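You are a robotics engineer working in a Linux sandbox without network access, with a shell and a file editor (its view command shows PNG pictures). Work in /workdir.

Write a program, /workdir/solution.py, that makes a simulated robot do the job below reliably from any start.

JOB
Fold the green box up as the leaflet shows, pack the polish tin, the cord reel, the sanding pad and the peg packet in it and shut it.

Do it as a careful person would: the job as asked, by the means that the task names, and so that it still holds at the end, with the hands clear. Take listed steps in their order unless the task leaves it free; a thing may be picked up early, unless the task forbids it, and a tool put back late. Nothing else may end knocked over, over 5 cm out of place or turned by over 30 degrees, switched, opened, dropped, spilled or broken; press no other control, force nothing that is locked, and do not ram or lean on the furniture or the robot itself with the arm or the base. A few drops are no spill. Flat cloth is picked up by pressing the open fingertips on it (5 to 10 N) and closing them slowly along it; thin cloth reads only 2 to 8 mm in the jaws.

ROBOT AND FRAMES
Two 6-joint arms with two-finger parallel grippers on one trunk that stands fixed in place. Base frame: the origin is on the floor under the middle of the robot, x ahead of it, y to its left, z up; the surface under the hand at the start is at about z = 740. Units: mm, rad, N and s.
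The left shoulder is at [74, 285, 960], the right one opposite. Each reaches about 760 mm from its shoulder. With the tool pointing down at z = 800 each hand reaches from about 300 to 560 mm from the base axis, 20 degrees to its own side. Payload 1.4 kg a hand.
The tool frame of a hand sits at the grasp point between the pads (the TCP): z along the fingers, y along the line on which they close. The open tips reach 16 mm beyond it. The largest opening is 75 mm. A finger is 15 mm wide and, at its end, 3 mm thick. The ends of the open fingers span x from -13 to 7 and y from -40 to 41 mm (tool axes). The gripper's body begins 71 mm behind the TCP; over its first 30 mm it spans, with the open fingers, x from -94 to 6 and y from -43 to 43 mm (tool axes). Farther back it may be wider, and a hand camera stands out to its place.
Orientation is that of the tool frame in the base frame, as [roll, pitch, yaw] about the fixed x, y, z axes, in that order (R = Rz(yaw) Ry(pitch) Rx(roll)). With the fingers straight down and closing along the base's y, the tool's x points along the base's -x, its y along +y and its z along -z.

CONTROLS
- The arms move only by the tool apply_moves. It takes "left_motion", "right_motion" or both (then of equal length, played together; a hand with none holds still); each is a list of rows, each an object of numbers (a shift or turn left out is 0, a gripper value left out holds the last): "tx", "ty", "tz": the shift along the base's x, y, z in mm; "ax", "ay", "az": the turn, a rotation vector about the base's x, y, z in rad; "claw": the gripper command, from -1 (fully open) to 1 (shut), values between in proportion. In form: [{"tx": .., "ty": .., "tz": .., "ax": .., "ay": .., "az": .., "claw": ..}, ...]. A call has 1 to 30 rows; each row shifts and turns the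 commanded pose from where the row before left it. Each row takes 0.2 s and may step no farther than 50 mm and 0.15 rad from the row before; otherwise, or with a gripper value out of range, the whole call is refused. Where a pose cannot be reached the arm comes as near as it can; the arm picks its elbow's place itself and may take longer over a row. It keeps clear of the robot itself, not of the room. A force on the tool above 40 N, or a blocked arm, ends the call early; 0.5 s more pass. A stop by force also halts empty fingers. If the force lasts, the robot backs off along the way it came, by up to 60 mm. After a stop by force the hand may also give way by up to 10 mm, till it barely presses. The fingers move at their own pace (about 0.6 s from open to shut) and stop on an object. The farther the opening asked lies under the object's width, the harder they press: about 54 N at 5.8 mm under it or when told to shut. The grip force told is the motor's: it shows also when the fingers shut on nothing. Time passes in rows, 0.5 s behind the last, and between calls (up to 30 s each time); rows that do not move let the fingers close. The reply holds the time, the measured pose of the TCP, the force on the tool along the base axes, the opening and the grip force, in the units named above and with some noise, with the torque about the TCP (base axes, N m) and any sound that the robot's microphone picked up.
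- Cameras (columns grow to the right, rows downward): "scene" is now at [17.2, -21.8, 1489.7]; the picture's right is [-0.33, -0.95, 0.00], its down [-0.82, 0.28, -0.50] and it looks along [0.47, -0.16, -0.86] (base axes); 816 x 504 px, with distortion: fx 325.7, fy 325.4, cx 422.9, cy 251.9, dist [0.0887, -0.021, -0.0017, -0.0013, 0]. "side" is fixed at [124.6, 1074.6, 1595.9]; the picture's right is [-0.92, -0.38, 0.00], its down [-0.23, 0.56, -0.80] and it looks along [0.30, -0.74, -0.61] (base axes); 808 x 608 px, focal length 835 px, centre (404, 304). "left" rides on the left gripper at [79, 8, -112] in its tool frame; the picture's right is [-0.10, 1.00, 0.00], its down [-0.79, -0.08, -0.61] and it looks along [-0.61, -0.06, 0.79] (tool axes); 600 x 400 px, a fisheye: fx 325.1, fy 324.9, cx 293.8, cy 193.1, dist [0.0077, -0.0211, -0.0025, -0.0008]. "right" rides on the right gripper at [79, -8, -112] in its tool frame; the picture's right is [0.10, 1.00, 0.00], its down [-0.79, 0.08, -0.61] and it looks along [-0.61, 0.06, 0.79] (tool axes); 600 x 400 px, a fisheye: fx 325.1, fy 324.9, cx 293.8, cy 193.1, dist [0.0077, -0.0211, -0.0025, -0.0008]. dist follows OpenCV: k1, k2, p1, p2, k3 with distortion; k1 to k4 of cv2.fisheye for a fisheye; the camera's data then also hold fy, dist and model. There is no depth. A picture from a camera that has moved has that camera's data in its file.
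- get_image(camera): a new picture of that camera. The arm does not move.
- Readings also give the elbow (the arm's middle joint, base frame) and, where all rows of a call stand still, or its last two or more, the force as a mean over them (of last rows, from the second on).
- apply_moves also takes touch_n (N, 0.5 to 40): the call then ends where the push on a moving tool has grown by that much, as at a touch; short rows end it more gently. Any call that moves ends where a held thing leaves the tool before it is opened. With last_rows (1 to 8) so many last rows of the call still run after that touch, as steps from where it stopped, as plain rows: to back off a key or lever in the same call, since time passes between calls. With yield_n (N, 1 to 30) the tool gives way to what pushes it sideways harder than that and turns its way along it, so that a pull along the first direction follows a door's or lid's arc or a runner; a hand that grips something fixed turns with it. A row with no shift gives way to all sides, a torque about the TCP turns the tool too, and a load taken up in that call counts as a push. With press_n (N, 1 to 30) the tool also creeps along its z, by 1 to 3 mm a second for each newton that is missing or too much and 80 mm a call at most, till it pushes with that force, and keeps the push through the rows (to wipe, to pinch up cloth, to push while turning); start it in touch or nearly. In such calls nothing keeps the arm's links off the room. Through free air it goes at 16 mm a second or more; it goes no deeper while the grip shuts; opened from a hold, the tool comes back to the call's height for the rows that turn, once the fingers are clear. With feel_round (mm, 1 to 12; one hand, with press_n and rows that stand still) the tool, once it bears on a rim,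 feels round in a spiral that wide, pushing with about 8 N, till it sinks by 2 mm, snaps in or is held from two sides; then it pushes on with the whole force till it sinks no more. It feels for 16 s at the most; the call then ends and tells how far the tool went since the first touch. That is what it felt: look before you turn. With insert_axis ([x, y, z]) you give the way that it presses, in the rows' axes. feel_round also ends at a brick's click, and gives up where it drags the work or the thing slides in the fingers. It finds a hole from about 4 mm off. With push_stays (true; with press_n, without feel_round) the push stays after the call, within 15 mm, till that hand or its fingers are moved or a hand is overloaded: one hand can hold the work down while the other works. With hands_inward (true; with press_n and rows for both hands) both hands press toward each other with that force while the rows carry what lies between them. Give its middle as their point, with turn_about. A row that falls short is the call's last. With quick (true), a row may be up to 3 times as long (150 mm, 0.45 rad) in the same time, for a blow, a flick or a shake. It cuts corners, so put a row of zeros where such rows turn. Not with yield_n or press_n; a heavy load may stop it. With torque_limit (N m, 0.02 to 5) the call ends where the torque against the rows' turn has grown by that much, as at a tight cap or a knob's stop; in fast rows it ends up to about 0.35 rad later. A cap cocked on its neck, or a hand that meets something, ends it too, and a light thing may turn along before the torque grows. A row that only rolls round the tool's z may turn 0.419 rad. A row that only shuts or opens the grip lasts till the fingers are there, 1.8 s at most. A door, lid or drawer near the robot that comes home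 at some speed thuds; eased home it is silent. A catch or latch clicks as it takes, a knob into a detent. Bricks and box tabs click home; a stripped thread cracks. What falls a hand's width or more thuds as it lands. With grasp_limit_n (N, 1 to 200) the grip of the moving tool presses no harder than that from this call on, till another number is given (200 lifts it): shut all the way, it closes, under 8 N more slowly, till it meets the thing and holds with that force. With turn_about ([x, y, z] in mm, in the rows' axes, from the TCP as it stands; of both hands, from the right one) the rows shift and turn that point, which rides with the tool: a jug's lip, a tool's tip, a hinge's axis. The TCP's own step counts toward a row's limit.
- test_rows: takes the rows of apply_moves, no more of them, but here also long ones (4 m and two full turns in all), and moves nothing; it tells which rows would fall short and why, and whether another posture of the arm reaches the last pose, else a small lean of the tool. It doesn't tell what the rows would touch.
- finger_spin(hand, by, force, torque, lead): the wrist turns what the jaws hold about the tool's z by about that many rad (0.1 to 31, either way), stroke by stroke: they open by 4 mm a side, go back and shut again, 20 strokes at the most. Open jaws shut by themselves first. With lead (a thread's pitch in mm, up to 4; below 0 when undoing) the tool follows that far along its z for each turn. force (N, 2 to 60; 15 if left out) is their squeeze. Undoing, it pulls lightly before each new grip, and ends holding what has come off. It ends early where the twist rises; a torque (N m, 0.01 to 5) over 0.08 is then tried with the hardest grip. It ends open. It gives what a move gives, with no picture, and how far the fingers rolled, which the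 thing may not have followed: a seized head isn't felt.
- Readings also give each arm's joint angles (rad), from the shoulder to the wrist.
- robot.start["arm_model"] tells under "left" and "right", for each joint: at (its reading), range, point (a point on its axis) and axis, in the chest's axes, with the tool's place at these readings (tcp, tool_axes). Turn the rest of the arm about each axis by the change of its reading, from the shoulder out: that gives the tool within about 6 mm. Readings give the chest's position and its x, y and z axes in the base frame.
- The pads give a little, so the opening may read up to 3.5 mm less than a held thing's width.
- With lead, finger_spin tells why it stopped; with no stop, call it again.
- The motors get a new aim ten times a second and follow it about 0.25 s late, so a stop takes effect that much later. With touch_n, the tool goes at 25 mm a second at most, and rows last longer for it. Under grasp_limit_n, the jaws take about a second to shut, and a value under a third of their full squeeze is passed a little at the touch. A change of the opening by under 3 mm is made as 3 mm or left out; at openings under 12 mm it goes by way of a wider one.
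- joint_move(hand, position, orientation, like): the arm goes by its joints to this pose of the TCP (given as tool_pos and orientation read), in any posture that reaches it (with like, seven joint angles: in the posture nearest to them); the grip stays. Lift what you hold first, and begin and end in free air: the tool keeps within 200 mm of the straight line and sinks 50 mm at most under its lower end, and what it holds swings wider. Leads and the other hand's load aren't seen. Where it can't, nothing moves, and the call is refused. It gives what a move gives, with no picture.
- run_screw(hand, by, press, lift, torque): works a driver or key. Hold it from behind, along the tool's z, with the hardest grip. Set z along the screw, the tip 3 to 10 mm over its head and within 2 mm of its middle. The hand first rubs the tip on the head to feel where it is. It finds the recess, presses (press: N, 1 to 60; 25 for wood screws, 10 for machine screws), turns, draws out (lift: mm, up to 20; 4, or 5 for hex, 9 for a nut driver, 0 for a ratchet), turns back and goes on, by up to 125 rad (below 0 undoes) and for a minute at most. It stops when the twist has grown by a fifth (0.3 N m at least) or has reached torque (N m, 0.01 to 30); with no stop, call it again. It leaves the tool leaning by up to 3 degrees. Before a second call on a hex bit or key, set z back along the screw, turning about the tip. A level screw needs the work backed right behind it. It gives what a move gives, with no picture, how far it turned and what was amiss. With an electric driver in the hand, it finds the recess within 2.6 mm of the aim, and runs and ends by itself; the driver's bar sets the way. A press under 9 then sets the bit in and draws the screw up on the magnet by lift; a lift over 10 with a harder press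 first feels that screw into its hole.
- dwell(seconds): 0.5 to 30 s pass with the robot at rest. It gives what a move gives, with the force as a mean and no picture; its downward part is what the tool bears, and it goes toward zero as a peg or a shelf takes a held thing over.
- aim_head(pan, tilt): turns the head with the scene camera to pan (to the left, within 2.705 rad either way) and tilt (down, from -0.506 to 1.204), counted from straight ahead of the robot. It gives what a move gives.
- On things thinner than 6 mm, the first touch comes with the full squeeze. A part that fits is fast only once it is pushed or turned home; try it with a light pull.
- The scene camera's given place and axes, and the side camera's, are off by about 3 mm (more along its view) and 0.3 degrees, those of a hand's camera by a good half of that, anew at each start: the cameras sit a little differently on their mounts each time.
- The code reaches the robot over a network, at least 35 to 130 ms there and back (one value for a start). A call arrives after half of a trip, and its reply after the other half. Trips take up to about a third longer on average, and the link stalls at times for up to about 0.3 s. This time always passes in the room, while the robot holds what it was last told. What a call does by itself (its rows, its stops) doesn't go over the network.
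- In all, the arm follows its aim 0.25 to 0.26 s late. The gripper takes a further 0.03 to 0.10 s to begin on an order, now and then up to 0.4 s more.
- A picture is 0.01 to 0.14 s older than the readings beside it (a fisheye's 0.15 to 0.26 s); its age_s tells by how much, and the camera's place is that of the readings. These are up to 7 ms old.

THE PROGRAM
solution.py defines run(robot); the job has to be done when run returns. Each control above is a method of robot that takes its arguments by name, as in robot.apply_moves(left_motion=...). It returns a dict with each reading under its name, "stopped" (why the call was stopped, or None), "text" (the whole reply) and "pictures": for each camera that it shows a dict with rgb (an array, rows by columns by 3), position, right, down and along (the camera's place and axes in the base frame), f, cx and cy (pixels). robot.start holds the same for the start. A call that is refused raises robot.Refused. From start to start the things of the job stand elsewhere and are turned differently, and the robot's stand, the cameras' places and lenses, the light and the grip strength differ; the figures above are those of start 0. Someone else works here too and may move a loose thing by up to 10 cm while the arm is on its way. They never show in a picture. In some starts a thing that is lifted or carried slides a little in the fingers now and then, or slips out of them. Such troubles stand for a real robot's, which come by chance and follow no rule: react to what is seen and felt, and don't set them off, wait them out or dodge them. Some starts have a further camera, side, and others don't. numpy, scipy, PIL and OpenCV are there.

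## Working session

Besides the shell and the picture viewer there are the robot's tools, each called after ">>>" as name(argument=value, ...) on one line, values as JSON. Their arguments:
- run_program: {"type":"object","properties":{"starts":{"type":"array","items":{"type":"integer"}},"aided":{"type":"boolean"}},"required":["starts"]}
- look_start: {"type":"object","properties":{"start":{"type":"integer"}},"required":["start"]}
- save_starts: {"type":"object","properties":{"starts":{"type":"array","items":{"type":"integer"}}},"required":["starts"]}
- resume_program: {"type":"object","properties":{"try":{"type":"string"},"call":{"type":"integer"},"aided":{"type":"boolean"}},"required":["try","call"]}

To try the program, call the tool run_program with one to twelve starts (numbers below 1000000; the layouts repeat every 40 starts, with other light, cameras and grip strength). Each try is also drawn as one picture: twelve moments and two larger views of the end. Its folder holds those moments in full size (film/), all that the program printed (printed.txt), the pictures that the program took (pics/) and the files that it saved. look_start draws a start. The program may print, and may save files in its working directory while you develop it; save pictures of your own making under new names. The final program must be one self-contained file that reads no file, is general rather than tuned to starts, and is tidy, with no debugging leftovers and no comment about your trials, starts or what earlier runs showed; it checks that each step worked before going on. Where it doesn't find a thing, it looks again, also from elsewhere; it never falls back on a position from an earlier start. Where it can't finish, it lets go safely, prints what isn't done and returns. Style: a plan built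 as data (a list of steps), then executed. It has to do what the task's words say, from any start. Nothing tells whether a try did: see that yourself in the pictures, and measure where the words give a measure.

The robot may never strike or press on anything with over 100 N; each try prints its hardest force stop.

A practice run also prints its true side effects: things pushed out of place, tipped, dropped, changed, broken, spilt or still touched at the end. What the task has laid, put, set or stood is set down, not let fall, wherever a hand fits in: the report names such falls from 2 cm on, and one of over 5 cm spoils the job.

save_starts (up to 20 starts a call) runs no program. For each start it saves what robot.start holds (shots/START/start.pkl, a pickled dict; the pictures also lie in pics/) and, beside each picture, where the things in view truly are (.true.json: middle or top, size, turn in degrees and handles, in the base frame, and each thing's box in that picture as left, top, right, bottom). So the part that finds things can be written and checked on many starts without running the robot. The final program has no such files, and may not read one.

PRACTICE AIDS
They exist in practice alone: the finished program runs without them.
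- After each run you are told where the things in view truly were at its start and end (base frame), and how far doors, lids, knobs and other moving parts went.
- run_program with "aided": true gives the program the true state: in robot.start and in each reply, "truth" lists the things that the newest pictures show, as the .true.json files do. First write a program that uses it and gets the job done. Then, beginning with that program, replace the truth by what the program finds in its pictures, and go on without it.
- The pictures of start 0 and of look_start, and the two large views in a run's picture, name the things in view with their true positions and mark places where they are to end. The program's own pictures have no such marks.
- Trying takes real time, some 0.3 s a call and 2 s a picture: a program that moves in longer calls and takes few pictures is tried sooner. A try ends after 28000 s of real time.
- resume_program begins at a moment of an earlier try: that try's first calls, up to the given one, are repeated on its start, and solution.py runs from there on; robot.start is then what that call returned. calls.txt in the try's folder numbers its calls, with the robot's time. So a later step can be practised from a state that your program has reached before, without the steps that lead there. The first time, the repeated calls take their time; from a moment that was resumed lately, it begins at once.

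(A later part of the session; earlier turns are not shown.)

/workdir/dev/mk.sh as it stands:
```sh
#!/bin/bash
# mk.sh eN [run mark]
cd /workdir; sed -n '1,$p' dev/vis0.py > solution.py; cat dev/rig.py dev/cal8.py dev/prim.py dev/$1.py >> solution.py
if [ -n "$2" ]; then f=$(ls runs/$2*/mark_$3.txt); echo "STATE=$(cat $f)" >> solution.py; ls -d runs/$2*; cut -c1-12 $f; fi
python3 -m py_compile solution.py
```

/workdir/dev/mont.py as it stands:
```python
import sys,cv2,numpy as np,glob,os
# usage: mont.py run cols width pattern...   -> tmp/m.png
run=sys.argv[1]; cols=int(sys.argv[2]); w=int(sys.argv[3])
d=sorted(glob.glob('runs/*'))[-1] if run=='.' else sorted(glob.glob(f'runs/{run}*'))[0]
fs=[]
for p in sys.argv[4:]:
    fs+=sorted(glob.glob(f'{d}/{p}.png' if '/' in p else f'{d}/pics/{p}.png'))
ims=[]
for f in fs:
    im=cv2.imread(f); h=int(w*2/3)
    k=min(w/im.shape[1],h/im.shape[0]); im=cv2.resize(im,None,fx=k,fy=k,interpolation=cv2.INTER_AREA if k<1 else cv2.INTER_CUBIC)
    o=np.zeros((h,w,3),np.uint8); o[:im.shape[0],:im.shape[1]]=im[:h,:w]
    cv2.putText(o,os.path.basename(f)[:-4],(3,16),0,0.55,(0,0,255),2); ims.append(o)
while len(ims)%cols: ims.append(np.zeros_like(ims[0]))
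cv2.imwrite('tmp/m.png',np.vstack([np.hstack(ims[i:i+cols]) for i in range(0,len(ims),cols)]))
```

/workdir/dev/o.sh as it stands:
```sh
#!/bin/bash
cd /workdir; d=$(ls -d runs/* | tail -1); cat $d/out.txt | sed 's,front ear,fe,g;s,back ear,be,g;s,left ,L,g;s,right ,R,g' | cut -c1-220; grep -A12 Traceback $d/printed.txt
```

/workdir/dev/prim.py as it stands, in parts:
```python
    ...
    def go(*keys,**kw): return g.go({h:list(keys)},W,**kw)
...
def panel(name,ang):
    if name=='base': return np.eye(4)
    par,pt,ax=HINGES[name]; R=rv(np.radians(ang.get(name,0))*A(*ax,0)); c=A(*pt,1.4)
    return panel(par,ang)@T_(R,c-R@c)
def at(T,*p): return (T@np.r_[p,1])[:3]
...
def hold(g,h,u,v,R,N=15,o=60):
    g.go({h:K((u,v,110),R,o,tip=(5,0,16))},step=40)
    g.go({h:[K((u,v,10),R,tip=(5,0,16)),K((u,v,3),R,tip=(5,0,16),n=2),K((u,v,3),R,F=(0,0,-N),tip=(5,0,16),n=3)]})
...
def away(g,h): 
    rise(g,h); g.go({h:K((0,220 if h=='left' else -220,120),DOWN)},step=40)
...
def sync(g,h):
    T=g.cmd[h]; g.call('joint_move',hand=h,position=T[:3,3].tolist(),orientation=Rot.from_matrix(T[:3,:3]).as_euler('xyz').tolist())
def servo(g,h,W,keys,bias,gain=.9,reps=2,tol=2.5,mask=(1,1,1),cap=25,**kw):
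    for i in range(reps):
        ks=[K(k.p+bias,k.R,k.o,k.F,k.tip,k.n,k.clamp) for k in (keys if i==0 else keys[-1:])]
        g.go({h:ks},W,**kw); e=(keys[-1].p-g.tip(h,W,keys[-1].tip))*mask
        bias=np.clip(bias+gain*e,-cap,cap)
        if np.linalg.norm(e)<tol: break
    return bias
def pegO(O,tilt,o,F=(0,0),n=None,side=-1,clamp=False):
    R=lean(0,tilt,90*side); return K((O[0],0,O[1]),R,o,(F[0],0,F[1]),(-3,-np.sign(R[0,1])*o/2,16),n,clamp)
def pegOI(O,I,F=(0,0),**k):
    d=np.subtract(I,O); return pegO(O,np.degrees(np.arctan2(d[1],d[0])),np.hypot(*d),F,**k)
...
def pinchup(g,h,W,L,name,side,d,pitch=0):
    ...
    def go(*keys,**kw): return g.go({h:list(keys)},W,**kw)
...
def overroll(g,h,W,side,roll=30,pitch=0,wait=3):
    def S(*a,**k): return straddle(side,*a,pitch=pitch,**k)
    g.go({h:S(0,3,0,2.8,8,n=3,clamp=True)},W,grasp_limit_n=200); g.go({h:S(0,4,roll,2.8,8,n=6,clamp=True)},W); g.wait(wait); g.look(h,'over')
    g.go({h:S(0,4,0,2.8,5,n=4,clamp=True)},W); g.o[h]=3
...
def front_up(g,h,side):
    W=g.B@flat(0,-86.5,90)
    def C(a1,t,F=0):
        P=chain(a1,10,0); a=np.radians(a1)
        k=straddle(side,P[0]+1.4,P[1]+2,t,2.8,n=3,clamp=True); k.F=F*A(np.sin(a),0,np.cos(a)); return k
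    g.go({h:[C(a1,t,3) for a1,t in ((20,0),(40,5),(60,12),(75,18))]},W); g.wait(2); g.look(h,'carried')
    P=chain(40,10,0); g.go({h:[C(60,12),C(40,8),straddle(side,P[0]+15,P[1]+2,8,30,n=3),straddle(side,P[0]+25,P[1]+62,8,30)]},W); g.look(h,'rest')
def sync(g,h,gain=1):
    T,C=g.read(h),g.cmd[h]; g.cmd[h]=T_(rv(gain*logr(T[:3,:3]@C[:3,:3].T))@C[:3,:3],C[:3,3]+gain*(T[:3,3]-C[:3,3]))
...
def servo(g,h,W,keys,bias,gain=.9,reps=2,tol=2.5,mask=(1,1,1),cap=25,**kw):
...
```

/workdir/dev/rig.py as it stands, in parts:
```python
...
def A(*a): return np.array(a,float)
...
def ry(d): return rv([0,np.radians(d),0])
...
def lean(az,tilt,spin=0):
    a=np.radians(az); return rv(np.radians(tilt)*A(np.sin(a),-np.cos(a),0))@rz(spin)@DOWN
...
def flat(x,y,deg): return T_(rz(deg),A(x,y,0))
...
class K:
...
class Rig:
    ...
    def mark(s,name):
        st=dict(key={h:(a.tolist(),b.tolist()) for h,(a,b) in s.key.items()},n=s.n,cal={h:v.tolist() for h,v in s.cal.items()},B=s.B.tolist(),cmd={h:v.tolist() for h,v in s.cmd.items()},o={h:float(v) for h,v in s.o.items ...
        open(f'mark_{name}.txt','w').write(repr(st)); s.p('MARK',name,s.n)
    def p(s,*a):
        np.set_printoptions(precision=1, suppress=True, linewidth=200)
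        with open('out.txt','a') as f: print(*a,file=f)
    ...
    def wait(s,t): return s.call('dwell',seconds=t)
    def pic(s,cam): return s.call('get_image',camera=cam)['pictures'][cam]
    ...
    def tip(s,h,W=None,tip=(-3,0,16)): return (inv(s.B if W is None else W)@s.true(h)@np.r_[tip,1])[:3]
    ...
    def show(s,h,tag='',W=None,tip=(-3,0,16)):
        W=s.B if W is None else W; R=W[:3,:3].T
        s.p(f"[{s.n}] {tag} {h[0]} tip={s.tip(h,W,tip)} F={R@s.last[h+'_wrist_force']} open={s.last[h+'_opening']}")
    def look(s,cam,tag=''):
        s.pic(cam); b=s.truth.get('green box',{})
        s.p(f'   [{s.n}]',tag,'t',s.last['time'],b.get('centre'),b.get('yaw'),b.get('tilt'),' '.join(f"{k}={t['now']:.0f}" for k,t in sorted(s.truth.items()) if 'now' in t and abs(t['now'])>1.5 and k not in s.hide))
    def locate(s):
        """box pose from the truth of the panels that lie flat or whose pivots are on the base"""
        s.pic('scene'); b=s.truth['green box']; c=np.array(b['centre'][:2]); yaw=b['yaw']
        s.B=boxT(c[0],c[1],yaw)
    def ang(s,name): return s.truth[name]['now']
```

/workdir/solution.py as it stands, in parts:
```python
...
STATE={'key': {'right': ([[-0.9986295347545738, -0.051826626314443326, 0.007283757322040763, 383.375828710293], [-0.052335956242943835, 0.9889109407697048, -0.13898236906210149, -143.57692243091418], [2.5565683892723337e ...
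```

View /workdir/start0/pics/000_scene.png

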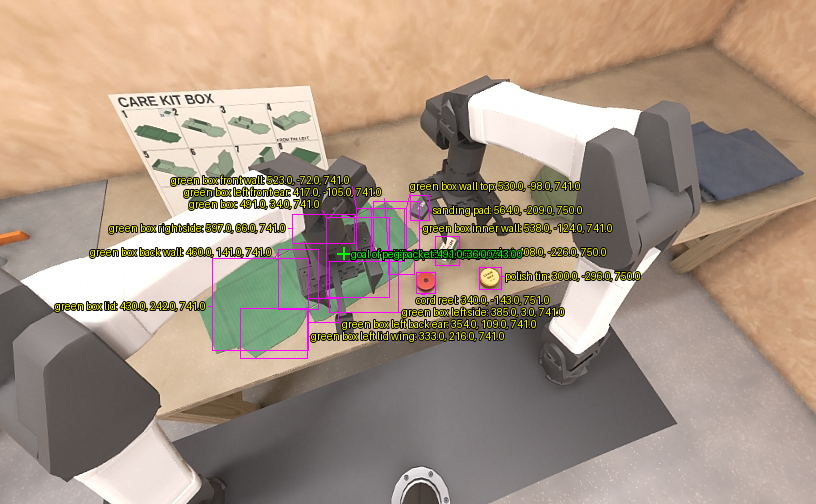

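```bash
cd /workdir; python3 dev/mont.py 043 3 600 '277_right' '280_right' '283_right' '286_right' '289_right' '291_right'; ls runs/043_start8/film
```

```text
00_507s.png
01_507s.png
02_507s.png
03_507s.png
04_507s.png
05_522s.png
06_522s.png
07_529s.png
08_529s.png
09_529s.png
10_542s.png
11_542s.png
```

View /workdir/tmp/m.png

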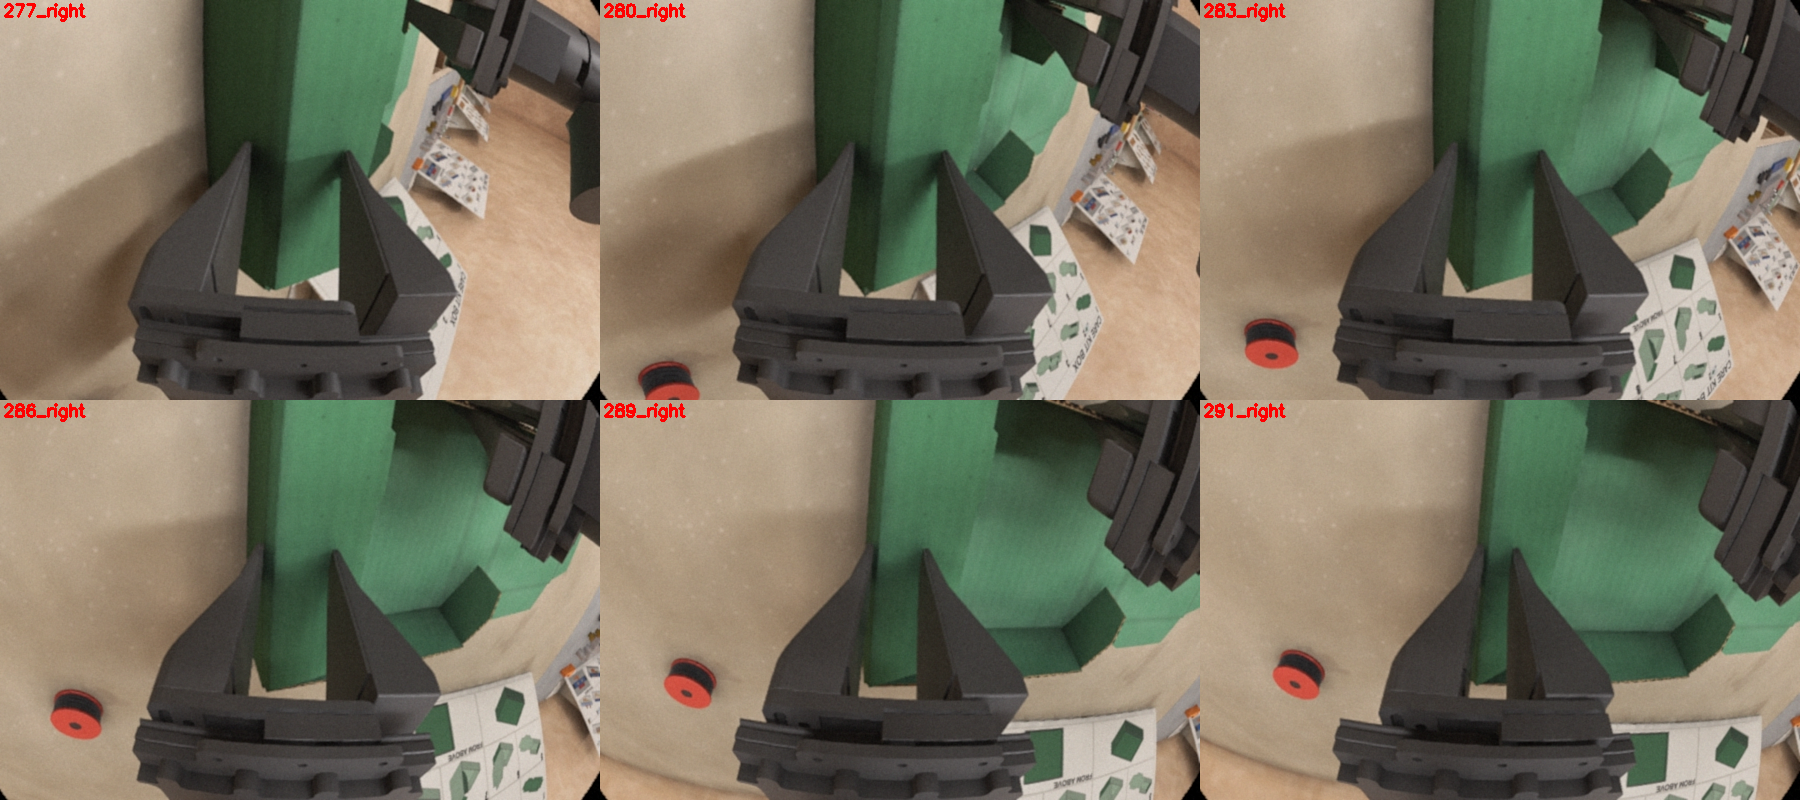

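View /workdir/runs/043_start8/film.png

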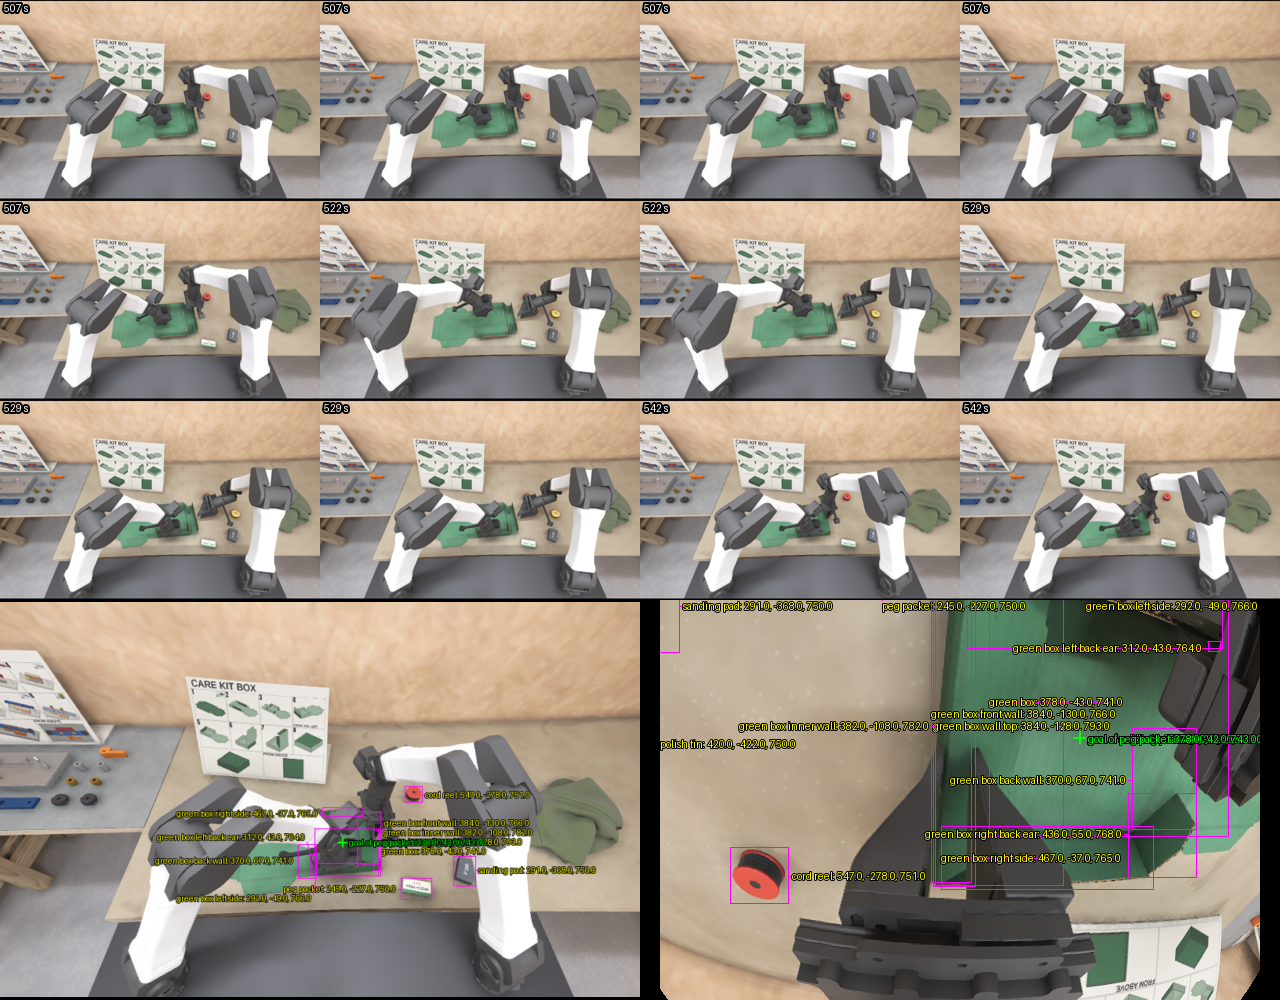

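```bash
cd /workdir; cat >> dev/prim.py <<'E'
def sweep2(g,h,W,R,name,r=36,start=40,k=0.22,rest=60,forces=(10,16,22),wait=3):
    R=W[:3,:3].T@g.B[:3,:3]@R
    def P(a,f=0,off=4.5,d=(0,0,0)):
        t=np.radians(a); n=A(np.sin(t),0,np.cos(t))
        return K(A(-r*np.cos(t),0,1.4+r*np.sin(t))-off*n+d,R,0,F=f*n)
    def f(a): return max(0,k*np.radians(a-max(rest,.55*a))/r*1000)
    g.go({h:P(start,off=10,d=(0,0,75))},W,step=40); sync(g,h); g.go({h:P(start,off=10)},W)
    bias=A(0,0,0); a0=start
    for a in (100,118,132):
        g.go({h:[P(b,f(b),d=bias) for b in np.linspace(a0,a,5)[1:]]},W,step=8); a0=a
        e=P(a).p-g.tip(h,W); bias=np.clip(bias+e*A(1,0,1),-25,25); g.pic(h); g.p('    ',g.n,name,a,g.ang(name),e,bias)
    for F,a in zip(forces,(142,150,155)):
        k_=P(a,F,d=bias*A(1,0,0)); k_.n=4; g.go({h:k_},W,step=8); g.wait(1); g.show(h,str(F),W); g.look(h)
    g.wait(wait); g.look(h)
    g.go({h:[P(a,f(a)*.5) for a in np.linspace(145,start+15,6)]+[P(start+15,d=(0,0,70))]},W,step=12)
    g.look(h,'rest')
E
cat > dev/e26.py <<'E'
def run(robot):
    g=Rig(robot,STATE); g.locate()
    sweep2(g,'right',g.B@flat(86.5,-25,180),lean(90,30,90),'right side'); g.mark('s')
    g.wait(10); g.look('scene')
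E
dev/mk.sh e26 034 s; cat dev/e20.py
```

```text
runs/034_start8
{'key': {'ri
def run(robot):
    g=Rig(robot,STATE); h='right'
    W=g.B@flat(0,-86.5,90); b=A(0,0,0)
    def go(*keys,**kw):
        nonlocal b
        b=servo(g,h,W,list(keys),b,step=8,**kw); k=keys[-1]; g.show(h,f'{k.p[[0,2]]} b={b} I={g.tip(h,W,k.tip*A(1,-1,1))}',W,k.tip); g.look(h)
    g.go({h:pegO((-95,100),55,0)},W,step=40); sync(g,h)
    g.go({h:[pegO((-70,14),55,0),pegO((-25,16),55,0)]},W)
    go(pegO((-6,26),55,0,(2,0)))
    go(pegO((-3,26),57,64,(2,0),n=6)); g.mark('f')
    go(pegOI((-3,24),(41,54),(2,-2)))
    go(pegOI((-3,22),(41,42),(1,-3)))
    go(pegOI((-3,20),(37,31),(0,-3)))
    go(pegOI((-3,18),(27,20),(0,-3)))
    go(pegOI((-2,16),(16,16),(0,-2)))
    g.go({h:pegO((-2,16),0,9,n=5,clamp=True)},W,grasp_limit_n=30); g.show(h); g.look(h)
    g.o[h]=9
    g.go({h:[pegO((-15,16),0,36,n=4),pegO((-15,90),0,36)]},W)
    away(g,'right'); away(g,'left'); g.locate(); g.look(h); g.pic('side'); g.mark('g')
```

>>> resume_program(try="runs/034_start8", call=131, aided=true)

```text
start 8: the program ran to its end; ended at 382 s after 24 calls; force stops 0; side effects: kit box is still touched; picture: runs/044_start8/film.png
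truly, at the start (base frame, mm): green box middle [384.0, -27.0, 741.0], turned 3.0 degrees; polish tin middle [382.0, -286.0, 750.0], turned 178.0 degrees; green box inside top [384.0, -25.0, 743.0], turned 3.0 degrees; cord reel middle [547.0, -278.0, 751.0], turned 79.0 degrees; sanding pad middle [291.0, -368.0, 750.0], turned -25.0 degrees; peg packet middle [245.0, -227.0, 750.0], turned 78.0 degrees; green box left side middle [274.0, -32.0, 741.0], turned to 0.0 degrees (shut 90.0, open 0.0); green box left back ear middle [269.0, 78.0, 741.0], turned to 0.0 degrees (shut 90.0, open 0.0); green box left front ear middle [280.0, -145.0, 741.0], turned to -0.0 degrees (shut 90.0, open 0.0); green box back wall middle [379.0, 84.0, 741.0], turned to -0.0 degrees (shut 90.0, open 0.0); green box front wall middle [390.0, -138.0, 741.0], turned to -0.0 degrees (shut 90.0, open 0.0); green box wall top middle [391.0, -165.0, 741.0], turned to -0.0 degrees (shut 90.0, open 0.0); green box left lid wing middle [273.0, 187.0, 741.0], turned to 0.0 degrees (shut 90.0, open 0.0); green box inner wall middle [393.0, -192.0, 741.0], turned to 0.0 degrees (shut 90.0, open 0.0); green box right side middle [495.0, -21.0, 741.0], turned to 0.0 degrees (shut 90.0, open 0.0); green box lid middle [374.0, 189.0, 741.0], turned to 0.0 degrees (shut 90.0, open 0.0)
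truly, at the end (base frame, mm): green box middle [379.0, -35.0, 741.0], turned 3.0 degrees; polish tin middle [420.0, -422.0, 750.0], turned 178.0 degrees; green box inside top [379.0, -33.0, 743.0], turned 3.0 degrees; cord reel middle [547.0, -278.0, 751.0], turned 79.0 degrees; sanding pad middle [291.0, -368.0, 750.0], turned -25.0 degrees; peg packet middle [245.0, -227.0, 750.0], turned 78.0 degrees; green box back wall middle [374.0, 76.0, 742.0], turned to 0.3 degrees (shut 90.0, open 0.0); green box right side middle [463.0, -31.0, 766.0], turned to 95.2 degrees (shut 90.0, open 0.0); green box right front ear middle [488.0, -134.0, 767.0], turned to -43.5 degrees (shut 90.0, open 0.0); green box left side middle [288.0, -39.0, 765.0], turned to 78.5 degrees (shut 90.0, open 0.0); green box left back ear middle [283.0, 71.0, 765.0], turned to -0.1 degrees (shut 90.0, open 0.0); green box right back ear middle [477.0, 73.0, 767.0], turned to -43.6 degrees (shut 90.0, open 0.0); green box lid middle [369.0, 181.0, 742.0], turned to -0.3 degrees (shut 90.0, open 0.0); green box front wall middle [384.0, -146.0, 742.0], turned to 0.2 degrees (shut 90.0, open 0.0); green box wall top middle [386.0, -173.0, 742.0], turned to 0.1 degrees (shut 90.0, open 0.0); green box left front ear middle [293.0, -152.0, 765.0], turned to -0.3 degrees (shut 90.0, open 0.0)
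truly, parts that move: green box left side turns from 90 (shut) to 0 (open) degrees: 0 at the start, 0 to 78.5 on the way, 78.5 at the end; green box left back ear turns from 90 (shut) to 0 (open) degrees: 0 at the start, -0.1 to 0 on the way, -0.1 at the end; green box left front ear turns from 90 (shut) to 0 (open) degrees: -0 at the start, -0.4 to -0 on the way, -0.3 at the end; green box back wall turns from 90 (shut) to 0 (open) degrees: -0 at the start, -0 to 0.3 on the way, 0.3 at the end; green box front wall turns from 90 (shut) to 0 (open) degrees: -0 at the start, -0 to 0.3 on the way, 0.2 at the end; green box wall top turns from 90 (shut) to 0 (open) degrees: -0 at the start, -0 to 0.1 on the way, 0.1 at the end; green box left lid wing turns from 90 (shut) to 0 (open) degrees: 0 at the start, 0 to 0 on the way, 0 at the end; green box inner wall turns from 90 (shut) to 0 (open) degrees: 0 at the start, 0 to 0 on the way, -0 at the end
```

```bash
cd /workdir; dev/o.sh
```

```text
     136 Rside 100 103.0 [-1.6 -0.2  9. ] [-1.6  0.   9. ]
     138 Rside 118 117.9 [ 1.3 -0.4  5.5] [-0.3  0.  14.4]
     140 Rside 132 131.4 [ 1.  -1.5  1.6] [ 0.7  0.  16.1]
[142] 10 r tip=[24.9  1.6 24.9] F=[-4.7  0.8  9.9] open=0.0
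   [143]  t 354.8 [379.0, -35.0, 741.0] 3.0 0 Lside=78 Rbe=-12 Rfe=-12 Rside=140
[145] 16 r tip=[31.   2.8 19.4] F=[-5.4  2.3 16.4] open=0.0
   [146]  t 358.1 [379.0, -35.0, 741.0] 3.0 0 Lside=78 Rbe=-30 Rfe=-30 Rside=148
[148] 22 r tip=[35.2  3.  11.8] F=[-5.9  2.6 23.4] open=0.0
   [149]  t 361.3 [379.0, -35.0, 741.0] 3.0 0 Lside=78 Rbe=-78 Rfe=-78 Rside=161
   [151]  t 364.9 [379.0, -35.0, 741.0] 3.0 0 Lside=78 Rbe=-78 Rfe=-78 Rside=161
   [153] rest t 371.0 [379.0, -35.0, 741.0] 3.0 0 Lside=78 Rbe=-44 Rfe=-44 Rside=95
MARK s 153
   [155]  t 381.6 [379.0, -35.0, 741.0] 3.0 0 Lside=78 Rbe=-44 Rfe=-44 Rside=95
```

```bash
cd /workdir; cat dev/e19.py dev/e18.py; grep -n "sweep(" dev/e1[0-7].py | head
```

```text
def run(robot):
    g=Rig(robot,STATE)
    carry(g,'right','polish tin',(420,-420)); away(g,'right'); g.locate()
    hold(g,'left',0,45,lean(-90,35,-90),N=20,o=20)
    sweep(g,'right',g.B@flat(-86.5,-25,0),lean(90,30,90),'left side',wait=30)
    for i,w in enumerate((2,10,30,90)): sweep(g,'right',g.B@flat(86.5,-25,180),lean(90,30,90),'right side',wait=w,enter=i==0,leave=i==3)
    g.mark('s')
def run(robot):
    g=Rig(robot,STATE)
    carry(g,'right','polish tin',(420,-420)); away(g,'right'); g.locate()
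    hold(g,'left',0,45,lean(-90,35,-90),N=20,o=20)
    sweep(g,'right',g.B@flat(-86.5,-25,0),lean(90,30,90),'left side')
    sweep(g,'right',g.B@flat(86.5,-25,180),lean(90,30,90),'right side')
    g.mark('s'); g.pic('side')
    for su,nm in ((-1,'left side'),(1,'right side')): ear(g,'right',su,-1,lean(90,35,90),90)
    away(g,'right'); away(g,'left'); g.locate(); g.mark('d')
    hold(g,'right',0,-45,lean(90,25,90),o=30)
    for su in (-1,1): ear(g,'left',su,1,lean(-90,35,-90),90)
    away(g,'left'); away(g,'right'); g.locate(); g.pic('side'); g.look('scene'); g.mark('e')
dev/e11.py:1:def sweep(g,h,W,R,r,name,angs,off=4):
dev/e11.py:12:    sweep(g,'right',g.B@flat(-86.5,-50,0),lean(90,20,0),35,'left side',(80,100,120,140,160))
dev/e11.py:16:    sweep(g,'left',g.B@flat(82,250,180),lean(90,20,180),30,'right lid wing',(80,100,120,140,160))
```

```bash
cd /workdir; cat >> dev/prim.py <<'E'
def ear(g,h,su,sv,R,theta=90,top=150,wait=4,a0=-65):
    nm=('left' if su<0 else 'right'); name=nm+(' front ear' if sv<0 else ' back ear')
    def P(a,dz=0,off=7,f=0):
        T=panel(name,{nm+' side':theta,name:a}); return K(at(T,su*(86.5+15),sv*(83.3+38),-off)+A(0,0,dz),R,0,F=T[:3,2]*f*A(1,1,0))
    g.go({h:P(a0,80)},step=40); sync(g,h); g.go({h:P(a0)})
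    b=A(0,0,0); a1=a0
    for a in (40,100,top-20,top):
        b=servo(g,h,g.B,[P(x,f=1.5) for x in np.linspace(a1,a,6)[1:]],b,reps=1 if a<top else 2,tol=1.5,step=10); a1=a
    g.wait(wait); g.look(h,'held')
    g.go({h:[P(120),P(95,off=9),P(75,off=12),P(75,80,12)]},step=15); g.look(h,'rest')
E
cat > dev/e27.py <<'E'
def run(robot):
    g=Rig(robot,STATE); g.locate()
    sweep2(g,'right',g.B@flat(-86.5,-25,0),lean(90,30,90),'left side'); g.mark('s')
    for su in (-1,1): ear(g,'right',su,-1,lean(90,35,90))
    away(g,'right'); away(g,'left'); g.locate(); g.mark('d')
    hold(g,'right',0,-45,lean(90,25,90),o=30)
    for su in (-1,1): ear(g,'left',su,1,lean(-90,35,-90))
    away(g,'left'); away(g,'right'); g.locate(); g.look('scene'); g.mark('e')
E
dev/mk.sh e27 044 s
```

```text
runs/044_start8
{'key': {'ri
```

>>> resume_program(try="runs/044_start8", call=153, aided=true)

```text
start 8: the program ran to its end; ended at 505 s after 79 calls; force stops 0; side effects: none; picture: runs/045_start8/film.png
truly, at the start (base frame, mm): green box middle [384.0, -27.0, 741.0], turned 3.0 degrees; polish tin middle [382.0, -286.0, 750.0], turned 178.0 degrees; green box inside top [384.0, -25.0, 743.0], turned 3.0 degrees; cord reel middle [547.0, -278.0, 751.0], turned 79.0 degrees; sanding pad middle [291.0, -368.0, 750.0], turned -25.0 degrees; peg packet middle [245.0, -227.0, 750.0], turned 78.0 degrees; green box left side middle [274.0, -32.0, 741.0], turned to 0.0 degrees (shut 90.0, open 0.0); green box left back ear middle [269.0, 78.0, 741.0], turned to 0.0 degrees (shut 90.0, open 0.0); green box left front ear middle [280.0, -145.0, 741.0], turned to -0.0 degrees (shut 90.0, open 0.0); green box back wall middle [379.0, 84.0, 741.0], turned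 to -0.0 degrees (shut 90.0, open 0.0); green box front wall middle [390.0, -138.0, 741.0], turned to -0.0 degrees (shut 90.0, open 0.0); green box wall top middle [391.0, -165.0, 741.0], turned to -0.0 degrees (shut 90.0, open 0.0); green box left lid wing middle [273.0, 187.0, 741.0], turned to 0.0 degrees (shut 90.0, open 0.0); green box inner wall middle [393.0, -192.0, 741.0], turned to 0.0 degrees (shut 90.0, open 0.0); green box right side middle [495.0, -21.0, 741.0], turned to 0.0 degrees (shut 90.0, open 0.0); green box lid middle [374.0, 189.0, 741.0], turned to 0.0 degrees (shut 90.0, open 0.0)
truly, at the end (base frame, mm): green box middle [379.0, -42.0, 742.0], turned -1.0 degrees; polish tin middle [420.0, -422.0, 750.0], turned 178.0 degrees; green box inside top [379.0, -41.0, 743.0], turned -1.0 degrees; cord reel middle [547.0, -278.0, 751.0], turned 79.0 degrees; sanding pad middle [291.0, -368.0, 750.0], turned -25.0 degrees; peg packet middle [245.0, -227.0, 750.0], turned 78.0 degrees; green box lid middle [381.0, 174.0, 741.0], turned to 0.0 degrees (shut 90.0, open 0.0); green box inner wall middle [378.0, -207.0, 743.0], turned to 0.7 degrees (shut 90.0, open 0.0); green box wall top middle [378.0, -180.0, 742.0], turned to -0.7 degrees (shut 90.0, open 0.0); green box left lid wing middle [281.0, 178.0, 742.0], turned to 0.2 degrees (shut 90.0, open 0.0); green box lid flap middle [382.0, 275.0, 742.0], turned to 0.0 degrees (shut 90.0, open 0.0); green box front wall middle [378.0, -153.0, 742.0], turned to 0.9 degrees (shut 90.0, open 0.0); green box left front ear middle [295.0, -154.0, 765.0], turned to 2.3 degrees (shut 90.0, open 0.0); green box right lid wing middle [482.0, 176.0, 742.0], turned to 0.1 degrees (shut 90.0, open 0.0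); green box left back ear middle [298.0, 69.0, 765.0], turned to 4.5 degrees (shut 90.0, open 0.0); green box back wall middle [380.0, 68.0, 741.0], turned to -0.0 degrees (shut 90.0, open 0.0)
truly, parts that move: green box left side turns from 90 (shut) to 0 (open) degrees: 0 at the start, 0 to 159.7 on the way, 94.5 at the end; green box left back ear turns from 90 (shut) to 0 (open) degrees: 0 at the start, -74.7 to 23.5 on the way, 4.5 at the end; green box left front ear turns from 90 (shut) to 0 (open) degrees: -0 at the start, -74.8 to 31.1 on the way, 2.3 at the end; green box back wall turns from 90 (shut) to 0 (open) degrees: -0 at the start, -4.4 to 3.3 on the way, -0 at the end; green box front wall turns from 90 (shut) to 0 (open) degrees: -0 at the start, -14.3 to 1.1 on the way, 0.9 at the end; green box wall top turns from 90 (shut) to 0 (open) degrees: -0 at the start, -0.7 to 10.2 on the way, -0.7 at the end; green box left lid wing turns from 90 (shut) to 0 (open) degrees: 0 at the start, 0 to 0.2 on the way, 0.2 at the end; green box inner wall turns from 90 (shut) to 0 (open) degrees: 0 at the start, 0 to 2.5 on the way, 0.7 at the end
```

```bash
cd /workdir; dev/o.sh
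```

```text
     158 Lside 100 106.8 [-4.5 -0.5 -1.7] [-4.5  0.  -1.7]
     160 Lside 118 122.8 [-2.7 -0.1 -0.2] [-7.2  0.  -1.9]
     162 Lside 132 134.6 [-0.2  0.2  0.2] [-7.4  0.  -1.7]
[164] 10 r tip=[23.3 -0.8 29.1] F=[-4.3 -1.4  7.8] open=0.3
   [165]  t 382.8 [379.0, -35.0, 741.0] 3.0 0 Lbe=-8 Lfe=-8 Lside=138 Rbe=-44 Rfe=-44 Rside=95
[167] 16 r tip=[26.4 -1.1 25.2] F=[-6.8 -1.6 13.9] open=0.0
   [168]  t 385.8 [379.0, -35.0, 741.0] 3.0 0 Lbe=-27 Lfe=-27 Lside=146 Rbe=-44 Rfe=-44 Rside=95
[170] 22 r tip=[30.  -1.6 17.8] F=[-5.8  0.5 14.6] open=0.0
   [171]  t 388.8 [379.0, -35.0, 741.0] 3.0 0 Lbe=-73 Lfe=-74 Lside=160 Rbe=-44 Rfe=-44 Rside=95
   [173]  t 392.4 [380.0, -35.0, 741.0] 3.0 0 Lbe=-75 Lfe=-75 Lside=160 Rbe=-44 Rfe=-44 Rside=95
   [175] rest t 396.4 [380.0, -35.0, 741.0] 3.0 0 Lbe=-41 Lfe=-41 Lside=94 Rbe=-44 Rfe=-44 Rside=95
MARK s 175
   [184] held t 412.3 [381.0, -32.0, 745.0] 2.0 2 back wall=2 front wall=-9 Lbe=-41 Lfe=29 Lside=109 Rbe=-44 Rfe=-44 Rside=95 wall top=6
   [186] rest t 415.7 [383.0, -33.0, 741.0] 3.0 0 Lbe=-40 Lfe=4 Lside=94 Rbe=-44 Rfe=-44 Rside=95
   [195] held t 432.6 [383.0, -32.0, 744.0] 3.0 1 back wall=2 front wall=-6 inner wall=2 Lbe=-40 Lfe=4 Lside=94 Rbe=-43 Rfe=20 Rside=110 wall top=3
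   [197] rest t 436.1 [377.0, -38.0, 741.0] 0.0 0 Lbe=-40 Lfe=4 Lside=94 Rbe=-43 Rfe=5 Rside=94
MARK d 202
   [213] held t 471.9 [379.0, -43.0, 743.0] 0.0 1 back wall=-4 Lbe=24 Lfe=2 Lside=104 Rbe=-43 Rfe=5 Rside=94
   [215] rest t 475.1 [380.0, -43.0, 741.0] -1.0 0 Lbe=4 Lfe=2 Lside=94 Rbe=-43 Rfe=5 Rside=94
   [224] held t 491.2 [380.0, -43.0, 741.0] -1.0 0 Lbe=4 Lfe=2 Lside=94 Rbe=138 Rfe=5 Rside=91
   [226] rest t 494.3 [380.0, -43.0, 741.0] -1.0 0 Lbe=4 Lfe=2 Lside=94 Rbe=80 Rfe=5 Rside=91
   [232]  t 504.6 [379.0, -42.0, 742.0] -1.0 0 Lbe=4 Lfe=2 Lside=94 Rbe=80 Rfe=5 Rside=91
MARK e 232
```

```bash
cd /workdir; cat >> dev/prim.py <<'E'
def holdside(g,h,su,theta=85,tilt=30,N=15,v=30,rest=93):
    sv=1 if h=='left' else -1
    def S(th,o,D=0,up=0,**k):
        R=ry(su*(90-th))@lean(-90*sv,tilt,-90*sv); t=np.radians(th); r=8+up
        return K((su*(86.5+r*np.cos(t)),sv*v,1.4+r*np.sin(t)),R,o,(0,0,-D),(5,0,16),**k)
    g.go({h:S(90,44,up=90)},step=40); sync(g,h); g.go({h:S(90,44)})
    g.go({h:[S(90,16,n=3),S(90,3,n=5,clamp=True)]},grasp_limit_n=200); g.o[h]=3
    k=S(theta,3,N,n=4,clamp=True); g.go({h:[S(90,3,N,n=3,clamp=True),k]}); g.show(h,'pinch',tip=(5,0,16)); g.look(h)
    def release(): g.go({h:[S(90,3,N,n=2,clamp=True),S(90,3,n=3,clamp=True),S(90,40,n=4),S(90,40,up=90)]}); g.look(h,'released')
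    return release
def ear(g,h,su,sv,R,theta=86,top=152,wait=4,a0=-80):
    nm=('left' if su<0 else 'right'); name=nm+(' front ear' if sv<0 else ' back ear')
    def P(a,dz=0,off=7,f=0):
        T=panel(name,{nm+' side':theta,name:a}); return K(at(T,su*(86.5+17),sv*(83.3+40),-off)+A(0,0,dz),R,0,F=T[:3,2]*f*A(1,1,0))
    g.go({h:P(a0,80)},step=40); sync(g,h); g.go({h:P(a0)})
    b=A(0,0,0); a1=a0
    for a in (40,100,top-20,top):
        b=servo(g,h,g.B,[P(x,f=1.5) for x in np.linspace(a1,a,6)[1:]],b,reps=1 if a<top else 2,tol=1.5,step=10); a1=a
    g.wait(wait); g.look(h,'held')
    g.go({h:[P(120),P(95,off=9),P(75,off=12),P(75,80,12)]},step=15); g.look(h,'rest')
E
cat > dev/e28.py <<'E'
def run(robot):
    g=Rig(robot,STATE); away(g,'right'); away(g,'left')
    for su in (1,-1):
        g.locate(); rel=holdside(g,'right',su); g.locate()
        ear(g,'left',su,1,lean(-90,35,-90)); away(g,'left'); rel()
    away(g,'right'); g.mark('d')
    for su in (1,-1):
        g.locate(); rel=holdside(g,'left',su); g.locate()
        ear(g,'right',su,-1,lean(90,35,90)); away(g,'right'); rel()
    away(g,'left'); g.locate(); g.look('scene'); g.mark('e')
E
dev/mk.sh e28 045 s
```

```text
runs/045_start8
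{'key': {'ri
```

>>> resume_program(try="runs/045_start8", call=175, aided=true)

```text
start 8: the program ran to its end; ended at 571 s after 98 calls; force stops 0; side effects: none; picture: runs/046_start8/film.png
truly, at the start (base frame, mm): green box middle [384.0, -27.0, 741.0], turned 3.0 degrees; polish tin middle [382.0, -286.0, 750.0], turned 178.0 degrees; green box inside top [384.0, -25.0, 743.0], turned 3.0 degrees; cord reel middle [547.0, -278.0, 751.0], turned 79.0 degrees; sanding pad middle [291.0, -368.0, 750.0], turned -25.0 degrees; peg packet middle [245.0, -227.0, 750.0], turned 78.0 degrees; green box left side middle [274.0, -32.0, 741.0], turned to 0.0 degrees (shut 90.0, open 0.0); green box left back ear middle [269.0, 78.0, 741.0], turned to 0.0 degrees (shut 90.0, open 0.0); green box left front ear middle [280.0, -145.0, 741.0], turned to -0.0 degrees (shut 90.0, open 0.0); green box back wall middle [379.0, 84.0, 741.0], turned to -0.0 degrees (shut 90.0, open 0.0); green box front wall middle [390.0, -138.0, 741.0], turned to -0.0 degrees (shut 90.0, open 0.0); green box wall top middle [391.0, -165.0, 741.0], turned to -0.0 degrees (shut 90.0, open 0.0); green box left lid wing middle [273.0, 187.0, 741.0], turned to 0.0 degrees (shut 90.0, open 0.0); green box inner wall middle [393.0, -192.0, 741.0], turned to 0.0 degrees (shut 90.0, open 0.0); green box right side middle [495.0, -21.0, 741.0], turned to 0.0 degrees (shut 90.0, open 0.0); green box lid middle [374.0, 189.0, 741.0], turned to 0.0 degrees (shut 90.0, open 0.0)
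truly, at the end (base frame, mm): green box middle [377.0, -39.0, 742.0], turned 3.0 degrees; polish tin middle [420.0, -422.0, 750.0], turned 178.0 degrees; green box inside top [377.0, -37.0, 743.0], turned 3.0 degrees; cord reel middle [547.0, -278.0, 751.0], turned 79.0 degrees; sanding pad middle [291.0, -368.0, 750.0], turned -25.0 degrees; peg packet middle [245.0, -227.0, 750.0], turned 78.0 degrees; green box lid middle [366.0, 177.0, 741.0], turned to 0.0 degrees (shut 90.0, open 0.0); green box inner wall middle [385.0, -204.0, 742.0], turned to -0.0 degrees (shut 90.0, open 0.0); green box wall top middle [384.0, -177.0, 742.0], turned to 0.1 degrees (shut 90.0, open 0.0); green box left lid wing middle [265.0, 175.0, 742.0], turned to 0.0 degrees (shut 90.0, open 0.0); green box lid flap middle [361.0, 278.0, 742.0], turned to 0.0 degrees (shut 90.0, open 0.0); green box right lid wing middle [466.0, 185.0, 742.0], turned to 0.0 degrees (shut 90.0, open 0.0); green box front wall middle [383.0, -150.0, 742.0], turned to 0.1 degrees (shut 90.0, open 0.0); green box back wall middle [371.0, 72.0, 742.0], turned to -0.1 degrees (shut 90.0, open 0.0); green box left front ear middle [324.0, -128.0, 766.0], turned to 84.3 degrees (shut 90.0, open 0.0); green box left back ear middle [313.0, 42.0, 766.0], turned to 87.0 degrees (shut 90.0, open 0.0)
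truly, parts that move: green box left side turns from 90 (shut) to 0 (open) degrees: 0 at the start, 0 to 159.7 on the way, 89.1 at the end; green box left back ear turns from 90 (shut) to 0 (open) degrees: 0 at the start, -74.7 to 149.5 on the way, 87 at the end; green box left front ear turns from 90 (shut) to 0 (open) degrees: -0 at the start, -74.8 to 145.4 on the way, 84.3 at the end; green box back wall turns from 90 (shut) to 0 (open) degrees: -0 at the start, -0.1 to 0.3 on the way, -0.1 at the end; green box front wall turns from 90 (shut) to 0 (open) degrees: -0 at the start, -0 to 0.2 on the way, 0.1 at the end; green box wall top turns from 90 (shut) to 0 (open) degrees: -0 at the start, -0 to 0.1 on the way, 0.1 at the end; green box left lid wing turns from 90 (shut) to 0 (open) degrees: 0 at the start, 0 to 0.1 on the way, 0 at the end; green box inner wall turns from 90 (shut) to 0 (open) degrees: 0 at the start, 0 to 0 on the way, -0 at the end
```

```bash
cd /workdir; dev/o.sh
```

```text
[184] pinch r tip=[ 85.58 -31.17   6.51] F=[-2.85 -0.85 15.8 ] open=2.1
   [185]  t 416.9 [379.0, -35.0, 742.0] 3.0 0 Lbe=-41 Lfe=-41 Lside=94 Rbe=-44 Rfe=-44 Rside=85
   [195] held t 434.8 [379.0, -35.0, 742.0] 3.0 0 Lbe=-41 Lfe=-40 Lside=94 Rbe=145 Rfe=-44 Rside=85
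   [197] rest t 437.8 [379.0, -35.0, 742.0] 3.0 0 Lbe=-41 Lfe=-40 Lside=94 Rbe=84 Rfe=-44 Rside=85
   [201] released t 446.4 [379.0, -35.0, 741.0] 3.0 0 Lbe=-40 Lfe=-40 Lside=94 Rbe=84 Rfe=-44 Rside=90
[206] pinch r tip=[-88.8 -31.9   9.1] F=[-1.  -0.6 18.9] open=2.1
   [207]  t 454.5 [380.0, -36.0, 742.0] 3.0 0 Lbe=-40 Lfe=-40 Lside=85 Rbe=84 Rfe=-44 Rside=90
   [217] held t 472.1 [380.0, -35.0, 742.0] 3.0 0 Lbe=150 Lfe=-40 Lside=84 Rbe=84 Rfe=-44 Rside=90
   [219] rest t 475.2 [380.0, -35.0, 742.0] 3.0 0 Lbe=87 Lfe=-40 Lside=84 Rbe=84 Rfe=-44 Rside=90
   [223] released t 484.3 [382.0, -35.0, 742.0] 3.0 0 Lbe=87 Lfe=-40 Lside=89 Rbe=84 Rfe=-44 Rside=90
MARK d 225
[230] pinch l tip=[85.8 32.4  9.3] F=[-2.7  3.3 17.6] open=2.1
   [231]  t 499.0 [380.0, -36.0, 741.0] 3.0 0 Lbe=87 Lfe=-40 Lside=89 Rbe=84 Rfe=-43 Rside=85
   [241] held t 516.9 [380.0, -36.0, 741.0] 3.0 0 Lbe=87 Lfe=-40 Lside=89 Rbe=84 Rfe=149 Rside=85
   [243] rest t 519.9 [380.0, -36.0, 741.0] 3.0 0 Lbe=87 Lfe=-40 Lside=89 Rbe=84 Rfe=87 Rside=85
   [247] released t 528.7 [380.0, -39.0, 741.0] 3.0 0 Lbe=87 Lfe=-40 Lside=89 Rbe=84 Rfe=86 Rside=90
[252] pinch l tip=[-89.1  31.4  10. ] F=[-0.5  2.4 20.4] open=2.1
   [253]  t 536.8 [377.0, -39.0, 741.0] 3.0 0 Lbe=87 Lfe=-40 Lside=85 Rbe=84 Rfe=86 Rside=90
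   [263] held t 554.7 [377.0, -39.0, 741.0] 3.0 0 Lbe=87 Lfe=145 Lside=85 Rbe=84 Rfe=86 Rside=90
   [265] rest t 557.7 [377.0, -39.0, 741.0] 3.0 0 Lbe=87 Lfe=84 Lside=85 Rbe=84 Rfe=86 Rside=90
   [269] released t 566.3 [377.0, -39.0, 742.0] 3.0 0 Lbe=87 Lfe=84 Lside=89 Rbe=84 Rfe=86 Rside=90
   [273]  t 571.0 [377.0, -39.0, 742.0] 3.0 0 Lbe=87 Lfe=84 Lside=89 Rbe=84 Rfe=86 Rside=90
MARK e 273
```

```bash
cd /workdir; cat > dev/e29.py <<'E'
def run(robot):
    g=Rig(robot,STATE); h='right'; g.locate(); g.hide=('left back ear','right back ear')
    W=pinchup(g,'right',g.B@flat(0,-141.4,90),47,'inner wall',-1,21); overroll(g,'right',W,-1,35); g.locate()
    rel=holdside(g,'left',-1,90,v=35); g.locate()
    front_up(g,'right',-1); g.mark('r'); g.locate()
    W=g.B@flat(0,-86.5,90); b=A(0,0,0)
    def go(*keys,**kw):
        nonlocal b
        b=servo(g,h,W,list(keys),b,step=8,**kw); k=keys[-1]; g.show(h,f'{k.p[[0,2]]} b={b} I={g.tip(h,W,k.tip*A(1,-1,1))}',W,k.tip); g.look(h); g.pic('left')
    g.go({h:pegO((-95,100),55,46)},W,step=40); sync(g,h)
    g.go({h:[pegO((-85,20),55,46),pegO((-45,24),55,46)]},W)
    go(pegO((-1,30),55,46,(5,0)),mask=(0,1,1)); g.mark('f')
    go(pegOI((-1,30),(30,56),(5,-3)),mask=(0,1,1),cap=10)
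    go(pegOI((-1,28),(32,42),(4,-4)),mask=(0,1,1),cap=10)
    go(pegOI((-1,24),(28,30),(3,-4)),mask=(0,1,1),cap=10); g.mark('f2')
    go(pegOI((-1,20),(19,21),(2,-4)),mask=(0,1,1),cap=10)
    g.go({h:pegO((-1,18),0,9,(0,-5),n=5,clamp=True)},W,grasp_limit_n=30); g.show(h,'',W); g.look(h); g.mark('f3')
E
dev/mk.sh e29 046 e
```

```text
runs/046_start8
{'key': {'ri
```

>>> resume_program(try="runs/046_start8", call=273, aided=true)

```text
start 8: the program ran to its end; ended at 644 s after 60 calls; force stops 0; side effects: kit box front is still touched; kit box inner is still touched; kit box left side is still touched; picture: runs/047_start8/film.png
truly, at the start (base frame, mm): green box middle [384.0, -27.0, 741.0], turned 3.0 degrees; polish tin middle [382.0, -286.0, 750.0], turned 178.0 degrees; green box inside top [384.0, -25.0, 743.0], turned 3.0 degrees; cord reel middle [547.0, -278.0, 751.0], turned 79.0 degrees; sanding pad middle [291.0, -368.0, 750.0], turned -25.0 degrees; peg packet middle [245.0, -227.0, 750.0], turned 78.0 degrees; green box left side middle [274.0, -32.0, 741.0], turned to 0.0 degrees (shut 90.0, open 0.0); green box left back ear middle [269.0, 78.0, 741.0], turned to 0.0 degrees (shut 90.0, open 0.0); green box left front ear middle [280.0, -145.0, 741.0], turned to -0.0 degrees (shut 90.0, open 0.0); green box back wall middle [379.0, 84.0, 741.0], turned to -0.0 degrees (shut 90.0, open 0.0); green box front wall middle [390.0, -138.0, 741.0], turned to -0.0 degrees (shut 90.0, open 0.0); green box wall top middle [391.0, -165.0, 741.0], turned to -0.0 degrees (shut 90.0, open 0.0); green box left lid wing middle [273.0, 187.0, 741.0], turned to 0.0 degrees (shut 90.0, open 0.0); green box inner wall middle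 [393.0, -192.0, 741.0], turned to 0.0 degrees (shut 90.0, open 0.0); green box right side middle [495.0, -21.0, 741.0], turned to 0.0 degrees (shut 90.0, open 0.0); green box lid middle [374.0, 189.0, 741.0], turned to 0.0 degrees (shut 90.0, open 0.0)
truly, at the end (base frame, mm): green box middle [378.0, -40.0, 741.0], turned 4.0 degrees; polish tin middle [420.0, -422.0, 750.0], turned 178.0 degrees; green box inside top [378.0, -38.0, 743.0], turned 4.0 degrees; cord reel middle [547.0, -278.0, 751.0], turned 79.0 degrees; sanding pad middle [291.0, -368.0, 750.0], turned -25.0 degrees; peg packet middle [245.0, -227.0, 750.0], turned 78.0 degrees; green box wall top middle [384.0, -124.0, 792.0], turned to 34.6 degrees (shut 90.0, open 0.0); green box inner wall middle [383.0, -116.0, 772.0], turned to 131.4 degrees (shut 90.0, open 0.0); green box front wall middle [384.0, -126.0, 766.0], turned to 90.7 degrees (shut 90.0, open 0.0); green box left side middle [292.0, -46.0, 766.0], turned to 90.0 degrees (shut 90.0, open 0.0); green box left back ear middle [313.0, 41.0, 765.0], turned to 86.8 degrees (shut 90.0, open 0.0); green box left front ear middle [327.0, -127.0, 766.0], turned to 90.0 degrees (shut 90.0, open 0.0); green box right front ear middle [441.0, -119.0, 765.0], turned to 90.2 degrees (shut 90.0, open 0.0); green box back wall middle [370.0, 71.0, 742.0], turned to 0.2 degrees (shut 90.0, open 0.0); green box right side middle [464.0, -34.0, 766.0], turned to 90.8 degrees (shut 90.0, open 0.0); green box right back ear middle [431.0, 50.0, 765.0], turned to 83.7 degrees (shut 90.0, open 0.0)
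truly, parts that move: green box left side turns from 90 (shut) to 0 (open) degrees: 0 at the start, 0 to 94.2 on the way, 90 at the end; green box left back ear turns from 90 (shut) to 0 (open) degrees: 0 at the start, -40.6 to 149.5 on the way, 86.8 at the end; green box left front ear turns from 90 (shut) to 0 (open) degrees: -0 at the start, -40.6 to 145.4 on the way, 90 at the end; green box back wall turns from 90 (shut) to 0 (open) degrees: -0 at the start, -0.1 to 0.3 on the way, 0.2 at the end; green box front wall turns from 90 (shut) to 0 (open) degrees: -0 at the start, -0.4 to 90.7 on the way, 90.7 at the end; green box wall top turns from 90 (shut) to 0 (open) degrees: -0 at the start, -0 to 34.6 on the way, 34.6 at the end; green box left lid wing turns from 90 (shut) to 0 (open) degrees: 0 at the start, 0 to 0.1 on the way, 0 at the end; green box inner wall turns from 90 (shut) to 0 (open) degrees: 0 at the start, -1.1 to 136.3 on the way, 131.4 at the end
```

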